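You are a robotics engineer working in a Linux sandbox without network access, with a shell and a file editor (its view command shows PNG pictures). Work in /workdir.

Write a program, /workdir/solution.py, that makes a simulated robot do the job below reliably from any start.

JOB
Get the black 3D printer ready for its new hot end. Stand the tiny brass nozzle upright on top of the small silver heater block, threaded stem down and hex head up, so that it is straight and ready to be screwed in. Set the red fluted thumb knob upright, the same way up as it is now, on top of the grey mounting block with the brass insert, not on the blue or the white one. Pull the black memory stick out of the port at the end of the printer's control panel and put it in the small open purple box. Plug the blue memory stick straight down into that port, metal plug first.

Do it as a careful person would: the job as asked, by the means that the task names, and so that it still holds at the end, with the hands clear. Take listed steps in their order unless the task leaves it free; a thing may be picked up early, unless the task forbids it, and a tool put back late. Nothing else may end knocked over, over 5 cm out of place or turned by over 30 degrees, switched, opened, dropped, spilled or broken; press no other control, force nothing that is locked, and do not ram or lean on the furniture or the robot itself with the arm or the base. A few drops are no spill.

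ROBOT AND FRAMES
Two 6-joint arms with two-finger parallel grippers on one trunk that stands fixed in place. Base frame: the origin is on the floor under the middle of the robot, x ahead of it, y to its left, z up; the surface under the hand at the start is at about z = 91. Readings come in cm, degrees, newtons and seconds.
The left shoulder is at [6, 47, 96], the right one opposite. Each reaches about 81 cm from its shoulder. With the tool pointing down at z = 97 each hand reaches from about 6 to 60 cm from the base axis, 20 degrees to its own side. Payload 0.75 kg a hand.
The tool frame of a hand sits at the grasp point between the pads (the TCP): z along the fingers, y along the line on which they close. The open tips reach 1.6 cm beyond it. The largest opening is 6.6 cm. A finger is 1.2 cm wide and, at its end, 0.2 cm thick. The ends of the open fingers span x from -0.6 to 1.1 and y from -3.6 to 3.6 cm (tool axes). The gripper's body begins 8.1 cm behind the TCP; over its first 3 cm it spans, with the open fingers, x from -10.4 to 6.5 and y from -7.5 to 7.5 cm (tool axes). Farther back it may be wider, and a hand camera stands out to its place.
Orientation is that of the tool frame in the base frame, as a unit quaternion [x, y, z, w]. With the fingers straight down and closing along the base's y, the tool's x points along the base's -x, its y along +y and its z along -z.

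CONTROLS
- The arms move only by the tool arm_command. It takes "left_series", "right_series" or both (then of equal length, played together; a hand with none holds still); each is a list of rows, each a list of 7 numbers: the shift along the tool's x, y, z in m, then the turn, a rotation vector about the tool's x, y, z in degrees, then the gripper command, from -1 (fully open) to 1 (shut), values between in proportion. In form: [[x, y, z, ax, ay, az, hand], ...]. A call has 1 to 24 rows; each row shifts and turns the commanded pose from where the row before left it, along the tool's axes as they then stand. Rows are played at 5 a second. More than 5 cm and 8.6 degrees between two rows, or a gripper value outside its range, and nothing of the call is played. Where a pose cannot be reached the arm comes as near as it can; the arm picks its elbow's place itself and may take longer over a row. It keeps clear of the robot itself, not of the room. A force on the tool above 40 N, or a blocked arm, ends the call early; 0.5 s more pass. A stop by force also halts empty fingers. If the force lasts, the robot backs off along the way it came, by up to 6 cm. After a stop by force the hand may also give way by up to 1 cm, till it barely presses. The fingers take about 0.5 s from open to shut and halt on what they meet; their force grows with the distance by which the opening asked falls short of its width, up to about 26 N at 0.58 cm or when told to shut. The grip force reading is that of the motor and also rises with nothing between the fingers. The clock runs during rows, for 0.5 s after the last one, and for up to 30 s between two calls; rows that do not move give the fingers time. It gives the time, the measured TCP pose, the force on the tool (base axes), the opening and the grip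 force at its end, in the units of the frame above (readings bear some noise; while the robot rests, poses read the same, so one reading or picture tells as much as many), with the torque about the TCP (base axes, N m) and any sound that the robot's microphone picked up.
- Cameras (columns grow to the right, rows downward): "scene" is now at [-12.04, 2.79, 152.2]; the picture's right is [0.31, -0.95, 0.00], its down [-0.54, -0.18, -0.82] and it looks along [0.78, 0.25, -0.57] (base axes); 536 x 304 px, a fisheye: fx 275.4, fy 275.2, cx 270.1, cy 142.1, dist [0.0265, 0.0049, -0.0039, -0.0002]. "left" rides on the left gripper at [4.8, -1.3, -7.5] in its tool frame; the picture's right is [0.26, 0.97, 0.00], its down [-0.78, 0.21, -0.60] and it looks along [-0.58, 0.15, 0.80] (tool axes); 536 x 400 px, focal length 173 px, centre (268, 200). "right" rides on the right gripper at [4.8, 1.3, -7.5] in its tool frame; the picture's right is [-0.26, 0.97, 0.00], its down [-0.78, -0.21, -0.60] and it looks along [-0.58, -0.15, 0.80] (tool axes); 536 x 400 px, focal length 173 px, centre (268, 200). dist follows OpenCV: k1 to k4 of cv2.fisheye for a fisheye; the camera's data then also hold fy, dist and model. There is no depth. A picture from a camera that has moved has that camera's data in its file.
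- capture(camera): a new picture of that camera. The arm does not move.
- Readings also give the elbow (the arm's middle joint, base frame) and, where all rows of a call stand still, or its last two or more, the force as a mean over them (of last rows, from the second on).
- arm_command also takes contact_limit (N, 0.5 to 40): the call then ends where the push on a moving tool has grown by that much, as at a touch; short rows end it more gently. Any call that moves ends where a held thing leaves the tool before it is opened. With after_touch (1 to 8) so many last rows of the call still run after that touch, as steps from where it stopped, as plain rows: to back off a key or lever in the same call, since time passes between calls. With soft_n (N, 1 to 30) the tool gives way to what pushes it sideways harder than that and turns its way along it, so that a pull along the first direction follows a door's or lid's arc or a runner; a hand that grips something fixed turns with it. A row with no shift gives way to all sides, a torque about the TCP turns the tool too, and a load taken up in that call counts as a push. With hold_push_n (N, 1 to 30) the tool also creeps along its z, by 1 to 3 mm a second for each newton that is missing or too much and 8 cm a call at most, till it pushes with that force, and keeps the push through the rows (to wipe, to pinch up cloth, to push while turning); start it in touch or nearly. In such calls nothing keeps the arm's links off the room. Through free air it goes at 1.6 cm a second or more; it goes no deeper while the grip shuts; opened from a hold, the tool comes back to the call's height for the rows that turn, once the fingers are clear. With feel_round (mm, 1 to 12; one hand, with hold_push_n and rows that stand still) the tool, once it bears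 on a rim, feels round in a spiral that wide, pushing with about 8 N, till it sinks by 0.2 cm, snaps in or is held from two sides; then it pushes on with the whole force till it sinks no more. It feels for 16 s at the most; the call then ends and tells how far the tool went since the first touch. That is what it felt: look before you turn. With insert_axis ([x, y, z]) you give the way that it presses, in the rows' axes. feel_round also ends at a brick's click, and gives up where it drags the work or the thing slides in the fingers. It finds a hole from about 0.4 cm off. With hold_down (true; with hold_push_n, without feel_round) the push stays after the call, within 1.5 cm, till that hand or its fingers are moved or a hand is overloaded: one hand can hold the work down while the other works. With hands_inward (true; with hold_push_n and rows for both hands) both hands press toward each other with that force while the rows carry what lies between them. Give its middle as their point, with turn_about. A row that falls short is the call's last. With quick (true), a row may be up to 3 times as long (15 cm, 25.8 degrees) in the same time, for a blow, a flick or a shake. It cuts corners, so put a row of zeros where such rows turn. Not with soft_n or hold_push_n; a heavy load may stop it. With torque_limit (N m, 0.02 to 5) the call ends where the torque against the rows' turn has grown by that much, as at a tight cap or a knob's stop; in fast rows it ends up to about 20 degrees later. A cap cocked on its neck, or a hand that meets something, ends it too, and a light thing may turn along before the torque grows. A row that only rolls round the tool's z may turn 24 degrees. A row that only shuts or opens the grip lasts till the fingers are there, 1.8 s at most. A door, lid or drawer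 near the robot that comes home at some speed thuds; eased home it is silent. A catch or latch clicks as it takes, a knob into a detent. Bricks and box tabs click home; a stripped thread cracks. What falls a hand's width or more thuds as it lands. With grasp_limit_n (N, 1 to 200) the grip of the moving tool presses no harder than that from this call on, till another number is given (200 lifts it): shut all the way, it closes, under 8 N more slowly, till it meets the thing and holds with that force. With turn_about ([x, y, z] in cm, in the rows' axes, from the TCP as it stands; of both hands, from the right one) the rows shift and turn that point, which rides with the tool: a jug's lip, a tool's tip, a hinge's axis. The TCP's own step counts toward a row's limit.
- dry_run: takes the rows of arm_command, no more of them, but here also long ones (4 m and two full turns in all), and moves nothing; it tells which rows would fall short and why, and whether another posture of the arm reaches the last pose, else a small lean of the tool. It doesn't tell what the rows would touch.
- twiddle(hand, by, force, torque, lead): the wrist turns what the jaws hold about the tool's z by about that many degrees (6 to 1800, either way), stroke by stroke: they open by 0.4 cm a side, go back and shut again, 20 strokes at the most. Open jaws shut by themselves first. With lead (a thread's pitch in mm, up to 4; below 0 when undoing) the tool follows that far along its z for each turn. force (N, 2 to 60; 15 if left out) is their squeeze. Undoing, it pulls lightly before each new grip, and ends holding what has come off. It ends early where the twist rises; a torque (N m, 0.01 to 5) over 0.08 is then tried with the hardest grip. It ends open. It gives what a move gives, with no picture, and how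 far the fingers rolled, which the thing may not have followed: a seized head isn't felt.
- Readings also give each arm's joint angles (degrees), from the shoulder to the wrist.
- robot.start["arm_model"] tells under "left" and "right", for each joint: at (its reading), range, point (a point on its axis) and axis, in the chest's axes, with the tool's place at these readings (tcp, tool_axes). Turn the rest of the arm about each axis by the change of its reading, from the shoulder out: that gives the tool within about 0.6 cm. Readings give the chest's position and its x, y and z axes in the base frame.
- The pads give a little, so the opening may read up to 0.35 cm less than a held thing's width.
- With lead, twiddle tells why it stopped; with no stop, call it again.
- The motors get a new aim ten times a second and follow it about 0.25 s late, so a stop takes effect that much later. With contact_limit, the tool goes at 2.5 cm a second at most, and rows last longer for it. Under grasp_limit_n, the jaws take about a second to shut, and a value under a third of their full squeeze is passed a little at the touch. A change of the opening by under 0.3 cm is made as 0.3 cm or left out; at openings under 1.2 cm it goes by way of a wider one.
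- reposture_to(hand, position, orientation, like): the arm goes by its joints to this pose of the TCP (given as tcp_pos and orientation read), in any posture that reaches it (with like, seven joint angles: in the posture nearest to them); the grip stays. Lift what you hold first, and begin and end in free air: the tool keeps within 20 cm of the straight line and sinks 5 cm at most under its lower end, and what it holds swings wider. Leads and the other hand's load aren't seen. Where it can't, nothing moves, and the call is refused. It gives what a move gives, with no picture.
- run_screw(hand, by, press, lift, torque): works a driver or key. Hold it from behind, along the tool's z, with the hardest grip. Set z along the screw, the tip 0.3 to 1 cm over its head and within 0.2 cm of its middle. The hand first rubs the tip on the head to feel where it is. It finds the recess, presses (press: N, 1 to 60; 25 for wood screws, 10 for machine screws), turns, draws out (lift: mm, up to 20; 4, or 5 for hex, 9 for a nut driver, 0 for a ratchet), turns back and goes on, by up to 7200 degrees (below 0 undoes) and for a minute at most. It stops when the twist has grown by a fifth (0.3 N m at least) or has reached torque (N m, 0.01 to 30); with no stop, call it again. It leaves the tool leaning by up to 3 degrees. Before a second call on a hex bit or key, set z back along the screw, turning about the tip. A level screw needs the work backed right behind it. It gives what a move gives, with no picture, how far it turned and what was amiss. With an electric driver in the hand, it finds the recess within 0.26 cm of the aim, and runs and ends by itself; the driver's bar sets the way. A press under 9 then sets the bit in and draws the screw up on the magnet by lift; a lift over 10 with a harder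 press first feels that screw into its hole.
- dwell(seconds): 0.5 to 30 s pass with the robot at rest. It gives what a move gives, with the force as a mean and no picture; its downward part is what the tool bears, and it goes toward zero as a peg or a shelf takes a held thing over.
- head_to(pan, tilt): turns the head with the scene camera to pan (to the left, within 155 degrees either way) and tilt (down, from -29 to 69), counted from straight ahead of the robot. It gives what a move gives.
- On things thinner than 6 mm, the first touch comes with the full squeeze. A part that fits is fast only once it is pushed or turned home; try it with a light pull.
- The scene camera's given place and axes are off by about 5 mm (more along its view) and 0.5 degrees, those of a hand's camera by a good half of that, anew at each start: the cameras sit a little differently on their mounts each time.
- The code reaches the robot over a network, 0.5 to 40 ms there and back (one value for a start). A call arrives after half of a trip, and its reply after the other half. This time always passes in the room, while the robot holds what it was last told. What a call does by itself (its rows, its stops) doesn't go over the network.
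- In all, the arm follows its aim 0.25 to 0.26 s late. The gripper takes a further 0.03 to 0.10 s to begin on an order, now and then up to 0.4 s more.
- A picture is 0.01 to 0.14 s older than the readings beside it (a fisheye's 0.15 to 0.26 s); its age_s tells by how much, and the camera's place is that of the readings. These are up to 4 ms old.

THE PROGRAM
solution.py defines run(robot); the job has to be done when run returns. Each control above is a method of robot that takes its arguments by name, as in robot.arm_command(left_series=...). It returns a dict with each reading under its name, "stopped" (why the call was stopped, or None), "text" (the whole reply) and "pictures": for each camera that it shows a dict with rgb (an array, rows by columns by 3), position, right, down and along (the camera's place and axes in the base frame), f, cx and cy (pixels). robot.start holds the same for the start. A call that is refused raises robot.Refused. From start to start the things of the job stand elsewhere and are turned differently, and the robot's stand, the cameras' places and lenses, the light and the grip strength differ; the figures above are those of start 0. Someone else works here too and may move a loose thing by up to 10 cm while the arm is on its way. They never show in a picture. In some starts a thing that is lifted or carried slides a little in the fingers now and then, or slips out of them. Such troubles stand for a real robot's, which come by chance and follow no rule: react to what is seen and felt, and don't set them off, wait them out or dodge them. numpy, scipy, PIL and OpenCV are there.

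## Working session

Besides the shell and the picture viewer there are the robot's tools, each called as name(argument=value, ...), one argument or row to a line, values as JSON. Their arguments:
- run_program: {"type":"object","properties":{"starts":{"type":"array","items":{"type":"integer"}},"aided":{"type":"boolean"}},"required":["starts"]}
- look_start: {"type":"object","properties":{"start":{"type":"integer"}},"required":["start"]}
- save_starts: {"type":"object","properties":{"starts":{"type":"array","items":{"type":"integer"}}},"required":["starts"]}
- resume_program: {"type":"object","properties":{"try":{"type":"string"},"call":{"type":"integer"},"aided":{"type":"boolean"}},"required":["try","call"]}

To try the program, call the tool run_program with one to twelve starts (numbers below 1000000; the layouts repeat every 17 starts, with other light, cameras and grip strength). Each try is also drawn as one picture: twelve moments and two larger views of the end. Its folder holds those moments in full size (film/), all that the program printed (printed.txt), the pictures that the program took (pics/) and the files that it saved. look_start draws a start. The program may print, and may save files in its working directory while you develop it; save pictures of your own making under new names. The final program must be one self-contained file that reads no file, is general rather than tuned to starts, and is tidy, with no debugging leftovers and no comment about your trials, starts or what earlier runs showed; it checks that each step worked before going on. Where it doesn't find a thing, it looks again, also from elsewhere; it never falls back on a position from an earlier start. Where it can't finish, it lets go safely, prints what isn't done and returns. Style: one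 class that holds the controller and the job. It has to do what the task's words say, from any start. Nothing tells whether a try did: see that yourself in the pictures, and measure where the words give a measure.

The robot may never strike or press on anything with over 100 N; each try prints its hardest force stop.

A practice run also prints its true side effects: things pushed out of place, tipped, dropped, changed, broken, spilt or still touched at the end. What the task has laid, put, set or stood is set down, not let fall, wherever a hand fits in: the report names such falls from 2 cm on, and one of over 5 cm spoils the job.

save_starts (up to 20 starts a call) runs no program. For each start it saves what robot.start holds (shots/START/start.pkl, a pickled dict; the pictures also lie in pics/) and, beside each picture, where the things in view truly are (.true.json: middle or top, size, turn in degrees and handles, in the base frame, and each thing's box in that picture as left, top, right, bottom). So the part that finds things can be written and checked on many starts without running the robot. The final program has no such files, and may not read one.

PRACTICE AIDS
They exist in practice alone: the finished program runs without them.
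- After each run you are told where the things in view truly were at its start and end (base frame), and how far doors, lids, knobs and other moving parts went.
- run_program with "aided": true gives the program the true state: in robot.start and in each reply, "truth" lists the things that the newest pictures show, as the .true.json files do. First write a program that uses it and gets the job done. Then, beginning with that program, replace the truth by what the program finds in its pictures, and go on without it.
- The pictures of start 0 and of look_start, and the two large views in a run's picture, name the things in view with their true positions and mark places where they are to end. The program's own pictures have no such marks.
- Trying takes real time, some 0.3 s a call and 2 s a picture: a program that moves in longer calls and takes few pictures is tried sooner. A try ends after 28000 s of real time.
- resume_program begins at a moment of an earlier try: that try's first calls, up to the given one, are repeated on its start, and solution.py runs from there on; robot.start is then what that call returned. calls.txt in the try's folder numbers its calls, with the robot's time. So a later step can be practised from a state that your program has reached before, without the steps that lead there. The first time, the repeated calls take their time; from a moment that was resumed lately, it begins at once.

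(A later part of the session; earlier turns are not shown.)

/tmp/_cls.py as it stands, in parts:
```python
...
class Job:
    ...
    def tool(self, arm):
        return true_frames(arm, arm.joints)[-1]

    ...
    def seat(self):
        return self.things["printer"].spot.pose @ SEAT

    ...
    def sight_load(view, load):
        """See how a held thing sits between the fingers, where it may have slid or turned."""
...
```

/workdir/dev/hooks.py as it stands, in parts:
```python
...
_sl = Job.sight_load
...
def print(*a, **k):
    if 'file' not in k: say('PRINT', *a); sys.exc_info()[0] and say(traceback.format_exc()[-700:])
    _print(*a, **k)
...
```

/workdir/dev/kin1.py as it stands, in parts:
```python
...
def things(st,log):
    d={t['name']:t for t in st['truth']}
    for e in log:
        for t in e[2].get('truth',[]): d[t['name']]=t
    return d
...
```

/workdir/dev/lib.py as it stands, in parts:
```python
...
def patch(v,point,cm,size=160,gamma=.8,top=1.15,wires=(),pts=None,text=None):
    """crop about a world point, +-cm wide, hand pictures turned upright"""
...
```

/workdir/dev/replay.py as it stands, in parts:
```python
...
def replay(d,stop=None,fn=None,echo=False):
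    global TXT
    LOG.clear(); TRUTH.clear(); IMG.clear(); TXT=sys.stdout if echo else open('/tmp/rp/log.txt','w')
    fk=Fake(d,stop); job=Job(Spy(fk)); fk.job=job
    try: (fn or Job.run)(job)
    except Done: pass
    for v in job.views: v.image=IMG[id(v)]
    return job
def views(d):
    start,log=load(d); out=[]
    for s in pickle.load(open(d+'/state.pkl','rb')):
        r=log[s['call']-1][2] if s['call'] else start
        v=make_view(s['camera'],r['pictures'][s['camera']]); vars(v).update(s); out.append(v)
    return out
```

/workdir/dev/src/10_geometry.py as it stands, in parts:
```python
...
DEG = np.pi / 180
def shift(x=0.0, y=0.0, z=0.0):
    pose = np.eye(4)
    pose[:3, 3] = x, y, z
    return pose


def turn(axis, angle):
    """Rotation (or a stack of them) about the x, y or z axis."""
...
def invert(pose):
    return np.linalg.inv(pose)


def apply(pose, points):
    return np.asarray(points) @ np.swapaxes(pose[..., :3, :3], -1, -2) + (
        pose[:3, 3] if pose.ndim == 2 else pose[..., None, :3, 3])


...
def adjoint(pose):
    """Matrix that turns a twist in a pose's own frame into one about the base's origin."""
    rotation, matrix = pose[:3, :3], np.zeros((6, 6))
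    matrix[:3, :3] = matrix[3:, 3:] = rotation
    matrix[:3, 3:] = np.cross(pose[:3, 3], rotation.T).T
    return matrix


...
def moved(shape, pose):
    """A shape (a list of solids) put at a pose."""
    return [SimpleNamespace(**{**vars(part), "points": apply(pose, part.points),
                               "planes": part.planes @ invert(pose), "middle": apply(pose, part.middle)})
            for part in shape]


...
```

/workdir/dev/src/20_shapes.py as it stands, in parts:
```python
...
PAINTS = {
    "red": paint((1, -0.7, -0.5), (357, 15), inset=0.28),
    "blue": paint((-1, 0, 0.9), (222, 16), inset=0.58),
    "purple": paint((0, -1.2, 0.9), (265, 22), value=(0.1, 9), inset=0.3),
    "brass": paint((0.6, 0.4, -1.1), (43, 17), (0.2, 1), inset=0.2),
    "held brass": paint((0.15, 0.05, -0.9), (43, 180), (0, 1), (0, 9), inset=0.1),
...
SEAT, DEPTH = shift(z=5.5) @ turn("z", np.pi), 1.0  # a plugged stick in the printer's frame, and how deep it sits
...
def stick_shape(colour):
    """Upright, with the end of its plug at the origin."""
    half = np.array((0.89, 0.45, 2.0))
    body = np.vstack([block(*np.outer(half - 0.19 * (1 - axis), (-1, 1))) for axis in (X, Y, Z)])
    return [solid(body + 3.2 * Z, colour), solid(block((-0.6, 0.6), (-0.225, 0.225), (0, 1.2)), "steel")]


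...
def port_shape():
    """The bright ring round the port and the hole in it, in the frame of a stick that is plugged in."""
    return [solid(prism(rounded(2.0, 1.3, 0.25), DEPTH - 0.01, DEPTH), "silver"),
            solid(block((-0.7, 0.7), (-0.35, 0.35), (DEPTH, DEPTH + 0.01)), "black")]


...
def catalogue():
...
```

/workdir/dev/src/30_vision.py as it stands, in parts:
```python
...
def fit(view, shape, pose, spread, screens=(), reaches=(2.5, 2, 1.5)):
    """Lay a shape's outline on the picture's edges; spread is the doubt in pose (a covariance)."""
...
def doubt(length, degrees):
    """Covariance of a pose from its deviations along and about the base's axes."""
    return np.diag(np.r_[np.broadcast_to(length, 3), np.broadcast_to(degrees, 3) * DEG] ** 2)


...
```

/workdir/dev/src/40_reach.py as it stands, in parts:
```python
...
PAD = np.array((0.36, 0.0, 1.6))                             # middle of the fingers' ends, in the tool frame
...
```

View /workdir/v/m.png

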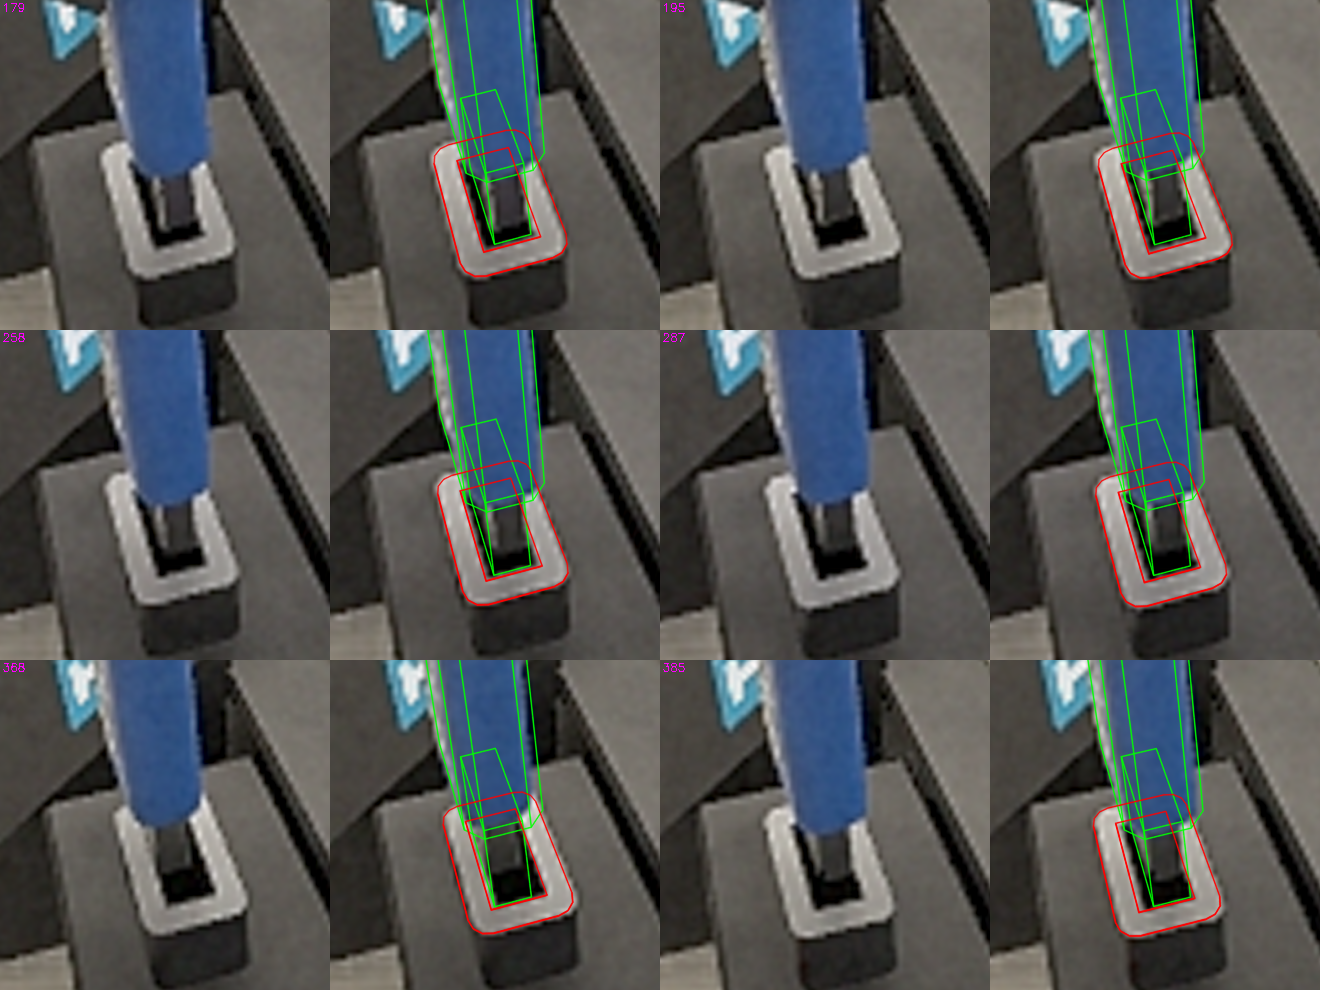

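```bash
cd /workdir; cat dev/src/30_vision.py
```

```text
# ---------------------------------------------------------------- vision

SURE = 0.74  # the merit from which a thing counts as found


def make_view(name, picture):
    """A picture with its colours scaled so that the bench is white, and its lens."""
    image = picture["rgb"].astype(np.float32)
    smooth = cv2.blur(image, (5, 5))
    upper = smooth[:len(smooth) * 2 // 3].reshape(-1, 3)
    level = upper.min(1)
    bench = upper[(level >= 0.8 * np.percentile(level, 97)) & (level >= 0.6 * upper.max(1))]
    white = np.median(bench, 0) if len(bench) else np.full(3, 200.0)
    axes = Rotation.from_matrix(np.transpose([picture[key] for key in ("right", "down", "along")]))
    return SimpleNamespace(
        camera=name, image=image / white.astype(np.float32), size=np.array(image.shape[1::-1]),
        read=frame(axes.as_matrix(), picture["position"]), sightings=[],
        focal=np.array([picture["f"], picture.get("fy", picture["f"])]),
        centre=np.array([picture["cx"], picture["cy"]]) - 0.5,
        fisheye=np.array(picture["dist"]) if picture.get("model") == "fisheye" else None)


def project(view, points):
    """Pixels at which points of the base frame show."""
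    points = (points - view.pose[:3, 3]) @ view.pose[:3, :3]
    flat = points[..., :2] / np.maximum(points[..., 2:], 0.05)
    if view.fisheye is not None:
        radius = np.maximum(norm(flat), 1e-9)
        angle = np.arctan(radius)
        flat = flat * (angle * np.polyval([*view.fisheye[::-1], 1], angle ** 2) / radius)[..., None]
    return flat * view.focal + view.centre


def sight_line(view, pixels):
    """Unit directions in which pixels look."""
    flat = (np.asarray(pixels, float) - view.centre) / view.focal
    if view.fisheye is not None:
        angle = radius = np.maximum(norm(flat), 1e-9)
        for _ in range(5):
            angle = radius / np.polyval([*view.fisheye[::-1], 1], angle ** 2)
        flat = flat * (np.tan(np.minimum(angle, 1.5)) / radius)[..., None]
    return unit(np.concatenate([flat, np.ones_like(flat[..., :1])], -1)) @ view.pose[:3, :3].T


def on_level(view, pixels, height):
    """Where the sight lines of pixels come down to a height."""
    rays, eye = sight_line(view, pixels), view.pose[:3, 3]
    return eye + rays * (height - eye[2]) / np.minimum(rays[..., 2:], -1e-3)


def in_sight(view, points, screens=()):
    """Which points lie inside the picture and behind none of the screens."""
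    pixels = project(view, points)
    inside = ((pixels >= 3) & (pixels <= view.size - 4)).all(-1)
    return inside & ~hidden(screens, view.pose[:3, 3], points) if len(points) else inside


def sample(image, pixels):
    grid = np.asarray(pixels, np.float32).reshape(-1, pixels.shape[-2], 2)
    values = cv2.remap(image, grid, None, cv2.INTER_LINEAR, borderMode=cv2.BORDER_REPLICATE)
    return values.reshape(pixels.shape[:-1] + image.shape[2:])


def likeness(colours, paint):
    """Which colours lie within a paint's range."""
    hue, saturation, value = np.moveaxis(cv2.cvtColor(colours, cv2.COLOR_RGB2HSV), -1, 0)
    hues, saturations, values = (np.transpose(paint[key]) for key in ("hue", "saturation", "value"))
    return ((np.abs((hue - hues[0] + 180) % 360 - 180) <= hues[1]) & (value >= values[0]) & (value <= values[1])
            & (saturation >= saturations[0]) & (saturation <= saturations[1]))


def outline(view, shape, pose, screens=(), spacing=1.5):
    """Points along the visible edges of a shape at a pose, and the share of it that is in sight.

    Each has its place on the shape, its pixel, the outward normal there, the pixel of its
    part's middle and that part's paint.
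    """
    eye, found = apply(invert(pose), view.pose[:3, 3]), []
    for part in shape:
        if part.paint is None:
            continue
        facing = (part.planes @ np.r_[eye, 1] > 0)[part.faces]
        shown = facing[:, 0] != facing[:, 1]
        if not PAINTS[part.paint]["signed"]:
            shown |= facing.all(1) & (np.prod(part.planes[part.faces, :3], 1).sum(1) < 0.5) & (len(part.planes) == 6)
        ends = part.points[part.ends[shown]]
        tips = project(view, apply(pose, ends))
        run = tips[:, 1] - tips[:, 0]
        counts = np.diff(np.round(np.r_[0, np.cumsum(np.minimum(norm(run) / spacing, 25))])).astype(int)
        edge = np.repeat(np.arange(len(ends)), counts)
        share = (np.arange(len(edge)) - (np.cumsum(counts) - counts)[edge] + 0.5) / counts[edge]
        points = ends[edge, 0] + share[:, None] * (ends[edge, 1] - ends[edge, 0])
        pixels, middle = project(view, apply(pose, points)), project(view, apply(pose, part.middle))
        normals = unit(run[edge, ::-1] * (1, -1))
        normals *= np.sign((normals * (pixels - middle)).sum(1, keepdims=True))
        keep = np.ones(len(points), bool)
        for other in shape:
            if other is not part and len(points):
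                entry = crossing(other, eye, points, 0.01)
                merges = other.paint == part.paint and PAINTS[part.paint]["signed"]
                keep &= entry == np.inf if merges else entry > 1 - 0.1 / norm(eye - part.middle)
        shared = {key: np.repeat([value], keep.sum(), 0) for key, value in {**PAINTS[part.paint], "middle": middle}.items()}
        found.append(dict(points=points[keep], pixels=pixels[keep], normals=normals[keep], **shared))
    edges = SimpleNamespace(**{key: np.concatenate([part[key] for part in found]) for key in found[0]})
    visible = in_sight(view, apply(pose, edges.points), screens)
    return select(edges, visible), visible.sum() / max(len(visible), 1)


def select(edges, keep):
    return SimpleNamespace(**{name: values[keep] for name, values in vars(edges).items()})


def trace(view, edges, reach):
    """How far outward each edge point shows in the picture (px), and how strongly."""
    steps = np.arange(-reach - 1, reach + 1.01, 0.5)
    colours = sample(view.image, edges.pixels[:, None] + steps[:, None] * edges.normals[:, None])
    profile = np.einsum("nsc,nc->ns", colours, edges.mix)
    slope = (profile[:, :-3] - profile[:, 3:]) / 1.5
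    slope = np.where(edges.signed[:, None], slope, np.abs(slope))
    steps = (steps[:-3] + steps[3:]) / 2
    best = (slope * np.exp(-0.5 * (steps / reach) ** 2)).argmax(1)
    rows = np.arange(len(best))
    for _ in range(2):
        best = np.clip(best, 1, len(steps) - 2)
        best += (slope[rows, best + 1] > slope[rows, best]).astype(int) - (slope[rows, best - 1] > slope[rows, best])
    best = np.clip(best, 1, len(steps) - 2)
    before, peak, after = (slope[rows, best + k] for k in (-1, 0, 1))
    vertex = 0.5 * (after - before) / np.maximum(2 * peak - before - after, 1e-6)
    return steps[best] + 0.5 * np.clip(vertex, -1, 1), np.where(np.abs(vertex) <= 1, peak, 0)


def misfit(view, edges, pose, tolerance):
    """Weighted misses of traced edge points, and their rates for a twist of the shape."""
    points = apply(pose, edges.points)
    pixels = project(view, points + 1e-3 * np.eye(4, 3, -1)[:, None])
    miss = ((edges.pixels - pixels[0]) * edges.normals).sum(1)
    pull = ((pixels[1:] - pixels[0]) * edges.normals).sum(2).T / 1e-3
    rows = np.c_[pull, np.cross(points, pull), miss]
    weight = edges.weight / (1 + (miss / tolerance) ** 2)
    rows -= 0.7 * np.outer(edges.signed, (weight * edges.signed) @ rows) / ((weight @ edges.signed) + 1e-9)
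    rows *= np.sqrt(weight)[:, None]
    return rows[:, :6], rows[:, 6]


def fit(view, shape, pose, spread, screens=(), reaches=(2.5, 2, 1.5)):
    """Lay a shape's outline on the picture's edges; spread is the doubt in pose (a covariance)."""
    prior, step = np.linalg.inv(spread), np.zeros(6)
    for reach in reaches:
        edges, visible = outline(view, shape, nudge(pose, step), screens)
        if len(edges.points) < 6:
            return None
        offset, strength = trace(view, edges, reach)
        edges.pixels += (offset + edges.inset)[:, None] * edges.normals
        edges.weight = np.clip(strength / 0.06 - 0.4, 0, 1) * min(1, 40 / len(offset)) / 0.5 ** 2
        for _ in range(2):
            rates, miss = misfit(view, edges, nudge(pose, step), reach / 3)
            rates = rates @ adjoint(shift(*pose[:3, 3] + step[:3]))
            step += np.linalg.solve(rates.T @ rates + prior, rates.T @ miss - prior @ step)
    pose = nudge(pose, step)
    miss = ((edges.pixels - project(view, apply(pose, edges.points))) * edges.normals).sum(1)
    support = np.mean(np.clip(strength / 0.06 - 0.4, 0, 1) * np.exp(-0.5 * (miss / 0.8) ** 2))
    inside = likeness(sample(view.image, (0.7 * edges.pixels + 0.3 * edges.middle)[None]), vars(edges))[0]
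    around = likeness(1.2 * sample(view.image, (edges.pixels + 3 * edges.normals)[None]), vars(edges))[0]
    score = support * inside.mean() * (1 - 0.7 * np.mean(around & edges.signed))
    return SimpleNamespace(pose=pose, edges=edges, visible=visible, support=support, score=score,
                           strain=step @ prior @ step, spread=np.linalg.inv(rates.T @ rates + prior))


def slide(view, edges, radius):
    """The shift (px) within a radius at which an outline lies best on edges, and how well."""
    edges = select(edges, slice(None, None, 1 + len(edges.points) // 50))
    steps = np.arange(-int(radius), int(radius) + 1.0)
    shifts = np.stack(np.meshgrid(steps, steps), -1).reshape(-1, 2)
    shifts = shifts[norm(shifts) <= radius]
    pixels = edges.pixels + shifts[:, None]
    change = sample(view.image, pixels - edges.normals) - sample(view.image, pixels + edges.normals)
    slope = (change * edges.mix).sum(2) / 2
    slope = np.where(edges.signed, slope, np.abs(slope))
    score = (slope / (np.abs(slope) + 0.08)).mean(1)
    return shifts[score.argmax()], score.max()


def doubt(length, degrees):
    """Covariance of a pose from its deviations along and about the base's axes."""
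    return np.diag(np.r_[np.broadcast_to(length, 3), np.broadcast_to(degrees, 3) * DEG] ** 2)


def scale(view, point):
    """Pixels to a cm at a point."""
    return view.focal[0] / norm(point - view.pose[:3, 3])


def blobs(view, thing, grid, allowed, count=5):
    """Points of a grid on the bench at which a patch of a thing's colour and size shows."""
    paint = PAINTS["orange" if thing.name == "printer" else thing.shape[0].paint]
    points = grid + apply(thing.rests[0][0], thing.centre)[2] * Z
    pixels = project(view, points)
    colours = sample(cv2.GaussianBlur(view.image, (0, 0), 0.5), pixels)
    plan = (likeness(colours, paint) & ((pixels >= 0) & (pixels < view.size)).all(-1)).astype(np.float32)
    cells = thing.reach / norm(grid[0, 1] - grid[0, 0])
    around = plan
    if not paint["signed"]:
        grey = np.clip(colours.mean(2) * 200, 0, 255).astype(np.uint8)
        ground = cv2.medianBlur(grey, int(5 * cells) | 1)
        around = np.clip(cv2.absdiff(grey, ground) / 16, 0, 1)
        plan = around * plan * (ground > 145) * np.where(grey > ground, 0.4, 1)
    response = cv2.GaussianBlur(plan, (0, 0), 0.6 * cells) - cv2.GaussianBlur(around, (0, 0), 1.5 * cells)
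    peaks = (response == cv2.dilate(response, np.ones((int(3 * cells) | 1,) * 2))) & (response > 0.07) & allowed
    return points[peaks][np.argsort(-response[peaks])[:count]]


def bare_bench(view, grid):
    """Which points of a grid show plain bench, with nothing else near them."""
    pixels = project(view, grid)
    colours = sample(view.image, pixels)
    grey = cv2.GaussianBlur(colours.mean(2), (0, 0), 1)
    plain = (likeness(colours, PAINTS["bench"]) & (np.abs(grey - cv2.GaussianBlur(grey, (0, 0), 4)) < 0.035)
             & ((pixels >= 0) & (pixels < view.size)).all(-1) & (scale(view, grid) > 3))
    return cv2.erode(plain.astype(np.uint8), np.ones((9, 9))) > 0


def match(view, thing, point, ground, screens):
    """The best fit of a thing that rests at the height of ground and shows about at a point.

    Unless it has tumbled, its usual way of resting is favoured.
    """
    pixel, fits = project(view, point), []
    loose = doubt((0.5, 0.5, 0.015 * norm(point - view.pose[:3, 3])), (2, 2, 8))
    for poses in thing.rests:
        height, ranked = ground + apply(poses[0], thing.centre)[2], []
        for pose in poses:
            start = shift(*on_level(view, pixel, height)[:2], ground) @ pose
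            edges, visible = outline(view, thing.shape, start, screens)
            if visible > 0.5 and len(edges.points) >= 6:
                step, score = slide(view, edges, min(1.5 + 0.45 * thing.reach * scale(view, point), 10))
                ranked.append((score, shift(*on_level(view, pixel + step, height)[:2], ground) @ pose))
        for _, pose in sorted(ranked, key=lambda entry: -entry[0])[:3]:
            found = fit(view, thing.shape, pose, loose, screens)
            if found:
                place = on_level(view, project(view, apply(found.pose, thing.centre)), height)
                found.rest = (shift(*place) @ turn("z", pose_error(pose, found.pose)[5])
                              @ shift(*-apply(pose, thing.centre)) @ pose)
                found.score *= 1 if thing.tumbled or poses is thing.rests[0] else 0.78
                fits.append(found)
    return max(fits, key=lambda found: found.score, default=None)


def merit(view, thing, found):
    """How far a fit can be trusted: the more, the nearer and the less hidden the thing."""
    return found.score * min(1, scale(view, found.pose[:3, 3]) / 8, 0.2 + found.visible) ** 0.4
```

```bash
cd /workdir; cat > /tmp/ev1.py <<'E'
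exec(open('/workdir/dev/replay.py').read())
T=catalogue()
def seqs(d):
    out=[];cur=[]
    for v in views(d):
        if v.camera=='right' and v.load and v.load[0]=='blue stick' and (v.tool@v.load[1])[2,2]>0.9: cur.append(v)
        elif v.camera=='right' and not v.load and cur: out.append(cur);cur=[]
    return out+[cur]*bool(cur)
if not os.path.exists('/tmp/seqs.pkl'):
    pickle.dump([(d,s) for d in sorted(glob.glob('/workdir/runs/014*')) for s in seqs(d)],open('/tmp/seqs.pkl','wb'))
SEQ=pickle.load(open('/tmp/seqs.pkl','rb'))
def old(view,load): Job.sight_load(view,load) if False else _sl(view,load)
def variant(length=0.04,degrees=1,angles=(0,),reaches=(3,2,1.5),pen=0.002,zl=None):
    def f(view,load):
        pad = view.tool @ shift(*PAD - 0.6 * Z)
        def fit_from(sunk, angle):
            pose = shift(z=-sunk) @ pad @ turn("y", angle * DEG) @ invert(pad) @ view.tool @ load.pose
            axes = adjoint(shift(*-pose[:3, 3]) @ pad)
            spread = axes @ doubt((length, 0.04, length), (0.4, degrees, 0.4)) @ axes.T + doubt((0, 0, length if zl is None else zl), 0)
            r=fit(view, load.thing.held_shape, pose, spread, view.screens, reaches)
            if r: r.rank=r.support-pen*abs(angle)
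            return r
        found=max(filter(None,[fit_from(0,a) for a in angles]),key=lambda r:r.rank)
        load.seen=found
        if found.support>0.4: load.pose=invert(view.tool)@found.pose
    return f
def evaluate(fn,show=False):
    te=[];ze=[];ce=[]
    for d,s in SEQ:
        load=SimpleNamespace(thing=T['blue stick'],pose=s[0].load[1].copy()); row=[]
        for v in s:
            fn(v,load); P=v.tool@load.pose; t=v.truth['blue stick']; seat=v.things['printer']@SEAT
            off=np.r_[seat[:2,3]-v.truth['printer']['top'][:2],0]
            tilt=np.arccos(P[2,2])/DEG; te.append(tilt-t['tilt']); ce.append(apply(P,(0,0,2.6))-off-t['centre'])
            if t['foot_top_z'][0]<97.6: row.append('%+.0f/%d z%+.2f'%(P[0,2]/DEG,t['tilt'],ce[-1][2]))
            v.P=P
        if show: print(d[-2:],' '.join(row))
    te=np.array(te);ce=np.array(ce)
    return 'tilt %.2f+-%.2f centre %s +- %s'%(te.mean(),te.std(),ce.mean(0),ce.std(0))
if __name__=='__main__':
    print('old',evaluate(old,True))
    for kw in (dict(degrees=4),dict(degrees=4,length=.02),dict(degrees=4,length=.02,reaches=(5,3,2,1.5)),dict(degrees=2,length=.02,angles=(0,-4,4,-8,8)),dict(degrees=3,length=.01,angles=(0,-4,4,-8,8))):
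        print(kw,evaluate(variant(**kw)))
    evaluate(variant(**kw),True)
E
time python3 /tmp/ev1.py
```

```text
17 -1/0 z+0.10 -1/1 z+0.16
18 -0/1 z+0.04 +0/1 z+0.06 +1/1 z+0.05
19 +1/1 z-0.02
20 -1/2 z+0.05 -1/2 z+0.05 +0/2 z+0.02 -0/4 z+0.04 +0/3 z+0.06 +0/5 z+0.06 +0/4 z+0.29 -0/4 z+0.19 -1/5 z+0.19 +0/4 z+0.18 -1/5 z+0.19 +0/5 z+0.15 +0/6 z+0.10 -0/6 z+0.32 -0/7 z+0.27 +0/6 z+0.31
20 +0/1 z+0.09 +0/1 z+0.11
21 -0/1 z+0.08 +0/1 z+0.08 -0/2 z+0.16 -1/2 z+0.17 +1/3 z+0.25
22 +1/2 z+0.16
23 +1/0 z+0.08 +1/2 z+0.13
24 +0/2 z+0.07 -1/3 z+0.29 +1/1 z+0.16
27 +3/2 z-0.03
28 -0/1 z+0.25 +2/1 z+0.23
29 -0/1 z+0.12 +1/2 z-0.17 +1/2 z-0.17
30 +1/2 z+0.09 +0/3 z+0.09 +1/3 z+0.17 +0/4 z+0.12 +1/4 z+0.12 +0/5 z+0.11 +0/5 z+0.12 -0/5 z+0.12 -1/5 z+0.12 -1/5 z+0.11 +0/5 z+0.10 +1/5 z+0.15 -0/6 z+0.14 -0/8 z+0.25 -0/9 z+0.36 -0/9 z+0.38
30 +1/4 z+0.21
old tilt -2.23+-2.31 centre [-0.18 -0.01  0.15] +- [0.14 0.06 0.11]
{'degrees': 4} tilt -1.62+-2.14 centre [-0.17 -0.01  0.16] +- [0.15 0.06 0.11]
{'degrees': 4, 'length': 0.02} tilt -0.43+-1.96 centre [-0.18 -0.01  0.24] +- [0.17 0.06 0.17]
{'degrees': 4, 'length': 0.02, 'reaches': (5, 3, 2, 1.5)} tilt 0.38+-2.79 centre [-0.2  -0.01  0.23] +- [0.17 0.06 0.16]
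{'degrees': 2, 'length': 0.02, 'angles': (0, -4, 4, -8, 8)} tilt 0.51+-2.72 centre [-0.14 -0.02  0.15] +- [0.14 0.06 0.14]
{'degrees': 3, 'length': 0.01, 'angles': (0, -4, 4, -8, 8)} tilt 0.02+-3.07 centre [-0.17 -0.02  0.23] +- [0.16 0.06 0.18]
17 -1/0 z+0.08 -0/1 z+0.13
18 -2/1 z+0.01 +1/1 z+0.02 +1/1 z+0.02
19 -0/1 z-0.06
20 -3/2 z+0.03 -1/2 z+0.01 -2/2 z-0.03 -5/4 z-0.08 -4/3 z-0.08 +2/5 z+0.04 +8/4 z+0.33 +3/4 z+0.25 +3/5 z+0.27 +4/4 z+0.25 +4/5 z+0.23 +4/5 z+0.19 -0/6 z+0.16 +6/6 z+0.42 +6/7 z+0.47 +0/6 z+0.48
20 +0/1 z+0.08 +1/1 z+0.10
21 +4/1 z+0.12 +5/1 z+0.16 +14/2 z+0.47 +5/2 z+0.51 +9/3 z+0.76
22 +2/2 z+0.16
23 +3/0 z+0.08 +12/2 z+0.32
24 +3/2 z+0.08 +7/3 z+0.33 +12/1 z+0.38
27 +3/2 z-0.07
28 +3/1 z+0.33 +4/1 z+0.32
29 +1/1 z+0.17 +2/2 z+0.12 +2/2 z+0.08
30 +2/2 z+0.08 +1/3 z+0.24 +5/3 z+0.31 +6/4 z+0.30 +5/4 z+0.29 +4/5 z+0.25 +4/5 z+0.25 +3/5 z+0.25 +3/5 z+0.24 +3/5 z+0.25 +4/5 z+0.23 +4/5 z+0.27 +3/6 z+0.23 +6/8 z+0.46 +5/9 z+0.53 +3/9 z+0.50
30 +2/4 z+0.20
real	0m51.398s
user	0m50.353s
sys	0m1.153s
```

```bash
cd /workdir; cat > /tmp/ev2.py <<'E'
__name__='x'; exec(open('/tmp/ev1.py').read())
fn=variant(degrees=3,length=.01,angles=(0,-4,4,-8,8))
d,s=[x for x in SEQ if x[0].endswith('21')][0]
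load=SimpleNamespace(thing=T['blue stick'],pose=s[0].load[1].copy())
for v in s:
    fn(v,load); P=v.tool@load.pose;t=v.truth['blue stick']
    print(v.call,'pad in stick',apply(invert(load.pose),PAD-.6*Z),'old',apply(invert(v.load[1]),PAD-.6*Z),'ax %.1f'%(P[0,2]/DEG),'padz %.2f'%apply(v.tool,PAD-.6*Z)[2],t['centre'],t['tilt'],'sup %.2f strain %.0f'%(load.seen.support,load.seen.strain))
E
python3 /tmp/ev2.py; grep -n "def nudge" -A8 dev/src/10_geometry.py;  grep -n "def adjoint" -A8 dev/src/10_geometry.py
```

```text
139 pad in stick [-0.17 -0.01  3.85] old [-0.17 -0.01  3.85] ax 2.5 padz 108.69 [46.1, -9.7, 107.4] 1 sup 0.63 strain 0
141 pad in stick [-0.17 -0.    3.86] old [-0.18 -0.    3.88] ax -1.8 padz 103.71 [45.9, -10.2, 102.4] 2 sup 0.61 strain 1
152 pad in stick [-0.17 -0.03  3.85] old [-0.18 -0.02  3.88] ax 4.5 padz 101.45 [46.2, -9.5, 100.1] 1 sup 0.62 strain 1
158 pad in stick [-0.17 -0.02  3.85] old [-0.19 -0.01  3.88] ax 3.3 padz 108.63 [46.2, -9.7, 107.3] 1 sup 0.61 strain 0
160 pad in stick [-0.17  0.01  3.86] old [-0.22  0.01  3.97] ax 4.4 padz 103.90 [45.9, -10.0, 102.4] 3 sup 0.49 strain 2
168 pad in stick [-0.18 -0.03  3.88] old [-0.23 -0.01  3.95] ax 5.1 padz 101.13 [46.1, -9.5, 99.7] 1 sup 0.53 strain 4
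174 pad in stick [-0.18 -0.    3.89] old [-0.26  0.02  4.07] ax 3.3 padz 108.87 [46.2, -9.7, 107.2] 1 sup 0.45 strain 2
176 pad in stick [-0.18  0.    3.9 ] old [-0.28  0.02  4.14] ax 1.6 padz 104.06 [46.1, -10.0, 102.4] 3 sup 0.43 strain 2
185 pad in stick [-0.18  0.01  3.9 ] old [-0.28  0.01  4.13] ax 14.3 padz 101.78 [46.5, -9.6, 100.1] 2 sup 0.51 strain 2
191 pad in stick [-0.18 -0.    3.9 ] old [-0.3   0.03  4.19] ax 6.0 padz 108.72 [46.3, -9.6, 106.9] 2 sup 0.41 strain 0
193 pad in stick [-0.18  0.    3.9 ] old [-0.32  0.04  4.23] ax 4.3 padz 104.56 [45.9, -9.9, 102.8] 3 sup 0.44 strain 0
199 pad in stick [-0.18 -0.01  3.91] old [-0.32  0.03  4.23] ax 5.1 padz 101.90 [46.2, -9.8, 100.1] 2 sup 0.48 strain 1
206 pad in stick [-0.18 -0.01  3.92] old [-0.37  0.02  4.37] ax 9.1 padz 108.80 [46.3, -9.7, 106.8] 2 sup 0.41 strain 1
208 pad in stick [-0.18  0.    3.92] old [-0.38  0.04  4.4 ] ax 6.8 padz 104.65 [46.1, -9.8, 102.6] 3 sup 0.42 strain 0
221 pad in stick [-0.18  0.    3.92] old [-0.39  0.02  4.4 ] ax 8.9 padz 101.13 [46.2, -9.5, 99.1] 3 sup 0.37 strain 2
53:def nudge(pose, step):
54-    """Shift a pose and turn it about its own origin, in base axes."""
55-    return frame(from_twist(step)[:3, :3] @ pose[:3, :3], pose[:3, 3] + step[:3])
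56-
57-
58-def adjoint(pose):
59-    """Matrix that turns a twist in a pose's own frame into one about the base's origin."""
60-    rotation, matrix = pose[:3, :3], np.zeros((6, 6))
61-    matrix[:3, :3] = matrix[3:, 3:] = rotation
58:def adjoint(pose):
59-    """Matrix that turns a twist in a pose's own frame into one about the base's origin."""
60-    rotation, matrix = pose[:3, :3], np.zeros((6, 6))
61-    matrix[:3, :3] = matrix[3:, 3:] = rotation
62-    matrix[:3, 3:] = np.cross(pose[:3, 3], rotation.T).T
63-    return matrix
64-
65-
66-def norm(vectors):
```

```bash
cd /workdir; cat > /tmp/ev3.py <<'E'
__name__='x'; exec(open('/tmp/ev1.py').read())
out=[]
for d,s in SEQ:
    rim=[v for v in s if 97.3<v.truth['blue stick']['foot_top_z'][0]<97.6]
    for v in rim[:1]+rim[8:9]+rim[14:15]:
        t=v.truth['blue stick']; seat=v.things['printer']@SEAT; P=v.tool@v.load[1]
        f=fit(v,port_shape(),seat,doubt((0.3,0.3,0.01),(0.1,0.1,0.5)),v.screens+moved(T['blue stick'].body,P),(3,2,1.5))
        off=f.pose[:3,3]-v.truth['printer']['top']
        Q=shift(*t['centre']+off)@turn('y',-t['tilt']*DEG)@turn('z',t['yaw']*DEG)@shift(z=-2.6)
        c=apply(seat,(0,0,2.0))
        out.append(patch(v,c,1.7,260,text='%s %d t%d %.1f %.1f'%(d[-2:],v.call,t['tilt'],*(Q[:2,3]-f.pose[:2,3]))))
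        out.append(patch(v,c,1.7,260,wires=[(T['blue stick'].shape,Q),(port_shape(),f.pose,(0,0,255))]))
while len(out)%6: out.append(out[0]*0)
cv2.imwrite('/workdir/v/m.png',np.vstack([np.hstack(out[i:i+6]) for i in range(0,len(out),6)]))
E
python3 /tmp/ev3.py
```

```text
(no output)
```

View /workdir/v/m.png

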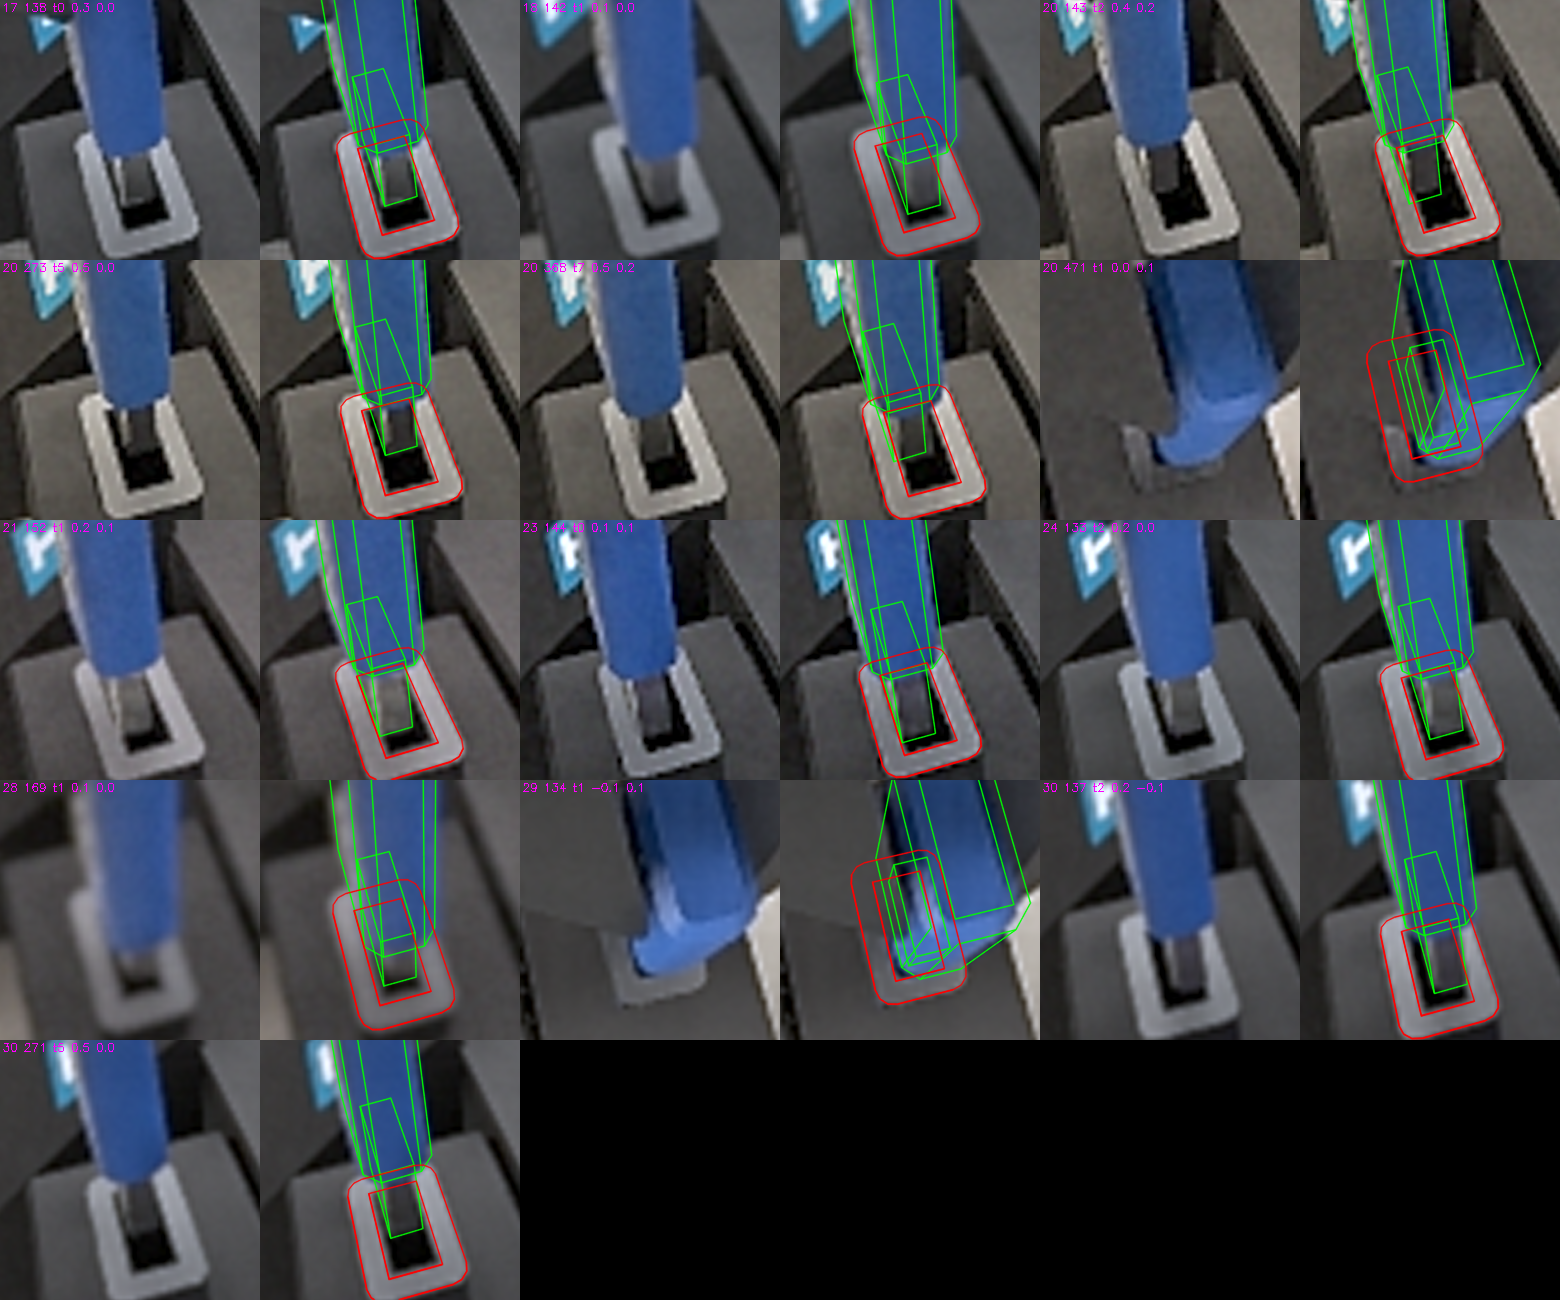

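```bash
cd /workdir; cat > /tmp/ev4.py <<'E'
__name__='x'; exec(open('/tmp/ev1.py').read())
def contact(view,load,seat,deg=4,reaches=(4,3,2,1.5),angles=(0,)):
    pad=view.tool@shift(*PAD-0.6*Z); fits=[]
    for a in angles:
        pose=pad@turn('y',a*DEG)@invert(pad)@view.tool@load.pose
        pose=shift(z=seat[2,3]+DEPTH-pose[2,3])@pose
        axes=adjoint(shift(*-pose[:3,3])@pad)
        spread=axes@doubt((0.02,0.04,0.02),(0.4,deg,0.4))@axes.T
        fits.append(fit(view,load.thing.held_shape,pose,spread,view.screens,reaches))
    f=max(fits,key=lambda f:f.support)
    return f.pose
def run_(inset,fn,cont=None,show=False):
    PAINTS['held blue']=dict(PAINTS['blue'],inset=inset); T['blue stick'].held_shape=stick_shape('held blue')
    first=[];pre=[];post=[];tl=[]
    for d,s in SEQ:
        load=SimpleNamespace(thing=T['blue stick'],pose=s[0].load[1].copy()); n=0; row=[]
        for v in s:
            t=v.truth['blue stick']; seat=v.things['printer']@SEAT
            if 97.3<t['foot_top_z'][0]<97.6:
                true=np.array(t['centre'])-v.truth['printer']['top']+(2.6*np.sin(t['tilt']*DEG),0,-3.6)
                e=(v.tool@load.pose)[:3,3]-seat[:3,3]-Z-true
                (pre if n else first).append(e); n+=1
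                if cont: load.pose=invert(v.tool)@cont(v,load,seat)
                else: fn(v,load)
                P=v.tool@load.pose; e2=P[:3,3]-seat[:3,3]-Z-true; post.append(e2); tl.append(P[0,2]/DEG+t['tilt'])
                row.append('%+.2f>%+.2f(%+.0f/%d)'%(e[0],e2[0],P[0,2]/DEG,t['tilt']))
            elif not(n and cont): fn(v,load)
        if show: print(d[-2:],' '.join(row))
    f=lambda a:'%s+-%s'%(np.mean(a,0),np.std(a,0))
    print('inset',inset,'first',f(first),'post',f(post),'tilt %.1f+-%.1f'%(np.mean(tl),np.std(tl)))
for inset in (0.58,0.2,0,-0.3): run_(inset,old)
for inset in (0.58,0.2,0,-0.3): run_(inset,old,contact)
run_(0,old,contact,True)
E
time python3 /tmp/ev4.py
```

```text
inset 0.58 first [-0.07  0.03  0.08]+-[0.12 0.07 0.06] post [-0.35 -0.01  0.13]+-[0.21 0.05 0.09] tilt 3.4+-2.0
inset 0.2 first [-0.07  0.04  0.05]+-[0.1  0.06 0.11] post [-0.23 -0.02  0.09]+-[0.15 0.06 0.09] tilt 1.7+-2.2
inset 0 first [-0.06  0.04  0.04]+-[0.1  0.06 0.12] post [-0.19 -0.03  0.07]+-[0.14 0.07 0.11] tilt 1.0+-2.2
inset -0.3 first [-0.06  0.05 -0.02]+-[0.08 0.05 0.22] post [-0.11 -0.03  0.04]+-[0.09 0.08 0.15] tilt 0.0+-1.4
inset 0.58 first [-0.07  0.03  0.08]+-[0.12 0.07 0.06] post [-0.34 -0.01  0.01]+-[0.24 0.06 0.01] tilt 4.3+-3.1
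inset 0.2 first [-0.07  0.04  0.05]+-[0.1  0.06 0.11] post [-0.33 -0.01  0.01]+-[0.25 0.06 0.01] tilt 4.4+-3.2
inset 0 first [-0.06  0.04  0.04]+-[0.1  0.06 0.12] post [-0.33 -0.01  0.01]+-[0.25 0.06 0.01] tilt 4.5+-3.3
inset -0.3 first [-0.06  0.05 -0.02]+-[0.08 0.05 0.22] post [-0.34  0.    0.01]+-[0.25 0.06 0.01] tilt 4.6+-3.3
17 -0.11>-0.05(-2/0)
18 +0.01>-0.19(+2/1) -0.23>-0.22(+2/1)
19 
20 -0.03>+0.11(-4/2) -0.02>-0.02(-3/2) +0.03>-0.21(+1/2) -0.21>-0.34(+1/4) -0.36>-0.42(+3/3) -0.36>-0.42(+2/5) -0.50>-0.60(+3/4) -0.53>-0.62(+5/4) -0.68>-0.63(+3/5) -0.57>-0.37(+1/4) -0.44>-0.54(+2/5) -0.49>-0.54(+2/5) -0.59>-0.68(+2/6) -0.65>-0.80(+4/6) -0.83>-0.99(+6/7) -0.93>-0.83(+5/6)
20 +0.08>+0.06(+1/1)
21 -0.13>-0.15(+0/1) -0.28>-0.16(-0/2) -0.15>-0.14(-0/2)
22 
23 -0.04>-0.11(+1/0)
24 -0.18>-0.30(+1/2) -0.38>-0.45(+2/3)
27 
28 -0.14>-0.16(+0/1)
29 +0.09>+0.04(-0/1) -0.05>-0.04(+1/2)
30 -0.19>-0.19(+0/2) -0.10>-0.19(+0/3) -0.23>-0.30(+1/3) -0.33>-0.34(+1/4) -0.32>-0.37(+1/4) -0.35>-0.41(+1/5) -0.42>-0.37(+0/5) -0.39>-0.29(-1/5) -0.30>-0.01(-5/5) -0.05>-0.33(-1/5) -0.32>-0.51(+2/5) -0.45>-0.42(+1/5) -0.37>-0.44(+1/6)
30 
inset 0 first [-0.06  0.04  0.04]+-[0.1  0.06 0.12] post [-0.33 -0.01  0.01]+-[0.25 0.06 0.01] tilt 4.5+-3.3
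real	1m33.353s
user	1m33.109s
sys	0m0.264s
```

```bash
cd /workdir; sed -n '/^def solid/,$p' dev/src/10_geometry.py | sed -n 1,75p
```

```text
def solid(points, paint=None):
    """A convex body. Its paint says how its outline shows in a picture."""
    points = np.asarray(points, float)
    hull = ConvexHull(points)
    planes, face = np.unique(hull.equations.round(5) + 0.0, axis=0, return_inverse=True)
    face = face.ravel()
    edges = np.array([(*np.delete(corners, k), face[i], face[j])
                      for i, corners in enumerate(hull.simplices)
                      for k, j in enumerate(hull.neighbors[i]) if j > i and face[i] != face[j]])
    middle = (points.min(0) + points.max(0)) / 2
    return SimpleNamespace(points=points, planes=planes, ends=edges[:, :2], faces=edges[:, 2:],
                           middle=middle, radius=norm(points - middle).max(), paint=paint)


def moved(shape, pose):
    """A shape (a list of solids) put at a pose."""
    return [SimpleNamespace(**{**vars(part), "points": apply(pose, part.points),
                               "planes": part.planes @ invert(pose), "middle": apply(pose, part.middle)})
            for part in shape]


def prism(outline, bottom, top):
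    return np.array([(x, y, z) for z in (bottom, top) for x, y in outline])


def polygon(radius, sides=16, phase=0.0):
    angles = phase + np.arange(sides) * 2 * np.pi / sides
    return radius * np.c_[np.cos(angles), np.sin(angles)]


def rounded(length, width, radius):
    arc = polygon(radius, 12)[:4] + (length / 2 - radius, width / 2 - radius)
    return np.vstack([arc * sign for sign in ((1, 1), (-1, 1), (-1, -1), (1, -1))])


def block(xs, ys, zs):
    return np.array(list(itertools.product(xs, ys, zs)), float)


def scatter(shape, spacing):
    """Points all over a shape, its corners among them."""
    points = [part.points for part in shape]
    for a, b in itertools.chain(*(itertools.combinations(part.points, 2) for part in shape)):
        points.append(np.linspace(a, b, int(2 * norm(b - a) / spacing) + 2))
    points = np.vstack(points)
    first = np.unique(np.round(points / spacing), axis=0, return_index=True)[1]
    return points[np.union1d(first, np.arange(sum(len(part.points) for part in shape)))]


def distance(shape, points, limit=8.0):
    """Lower bound of each point's distance from a shape (negative inside), up to a limit."""
    result = np.full(len(points), limit)
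    low, high = points.min(0), points.max(0)
    for part in shape:
        near, far = part.points.min(0) - limit, part.points.max(0) + limit
        if (near < high).all() and (far > low).all():
            close = np.flatnonzero(((points > near) & (points < far)).all(1))
            gap = (part.planes[:, :3] @ points[close].T + part.planes[:, 3:]).max(0, initial=-np.inf)
            result[close] = np.minimum(result[close], gap)
    return result


def crossing(part, eye, points, margin=0.0):
    """Where the ray from eye (0) through each point (1) enters a solid; inf if it misses."""
    start = part.planes[:, :3] @ eye + part.planes[:, 3] - margin
    rate = (points - eye) @ part.planes[:, :3].T
    reach = -start / np.where(np.abs(rate) < 1e-9, 1e-9, rate)
    enter = np.where(rate <= -1e-9, reach, 0.0).max(1, initial=0.0)
    leave = np.where(rate > -1e-9, reach, np.inf).min(1)
    return np.where(enter < leave, enter, np.inf)


def hidden(shape, eye, points, margin=0.0):
    """Which points lie behind a shape, as seen from eye."""
    result = np.zeros(len(points), bool)
```

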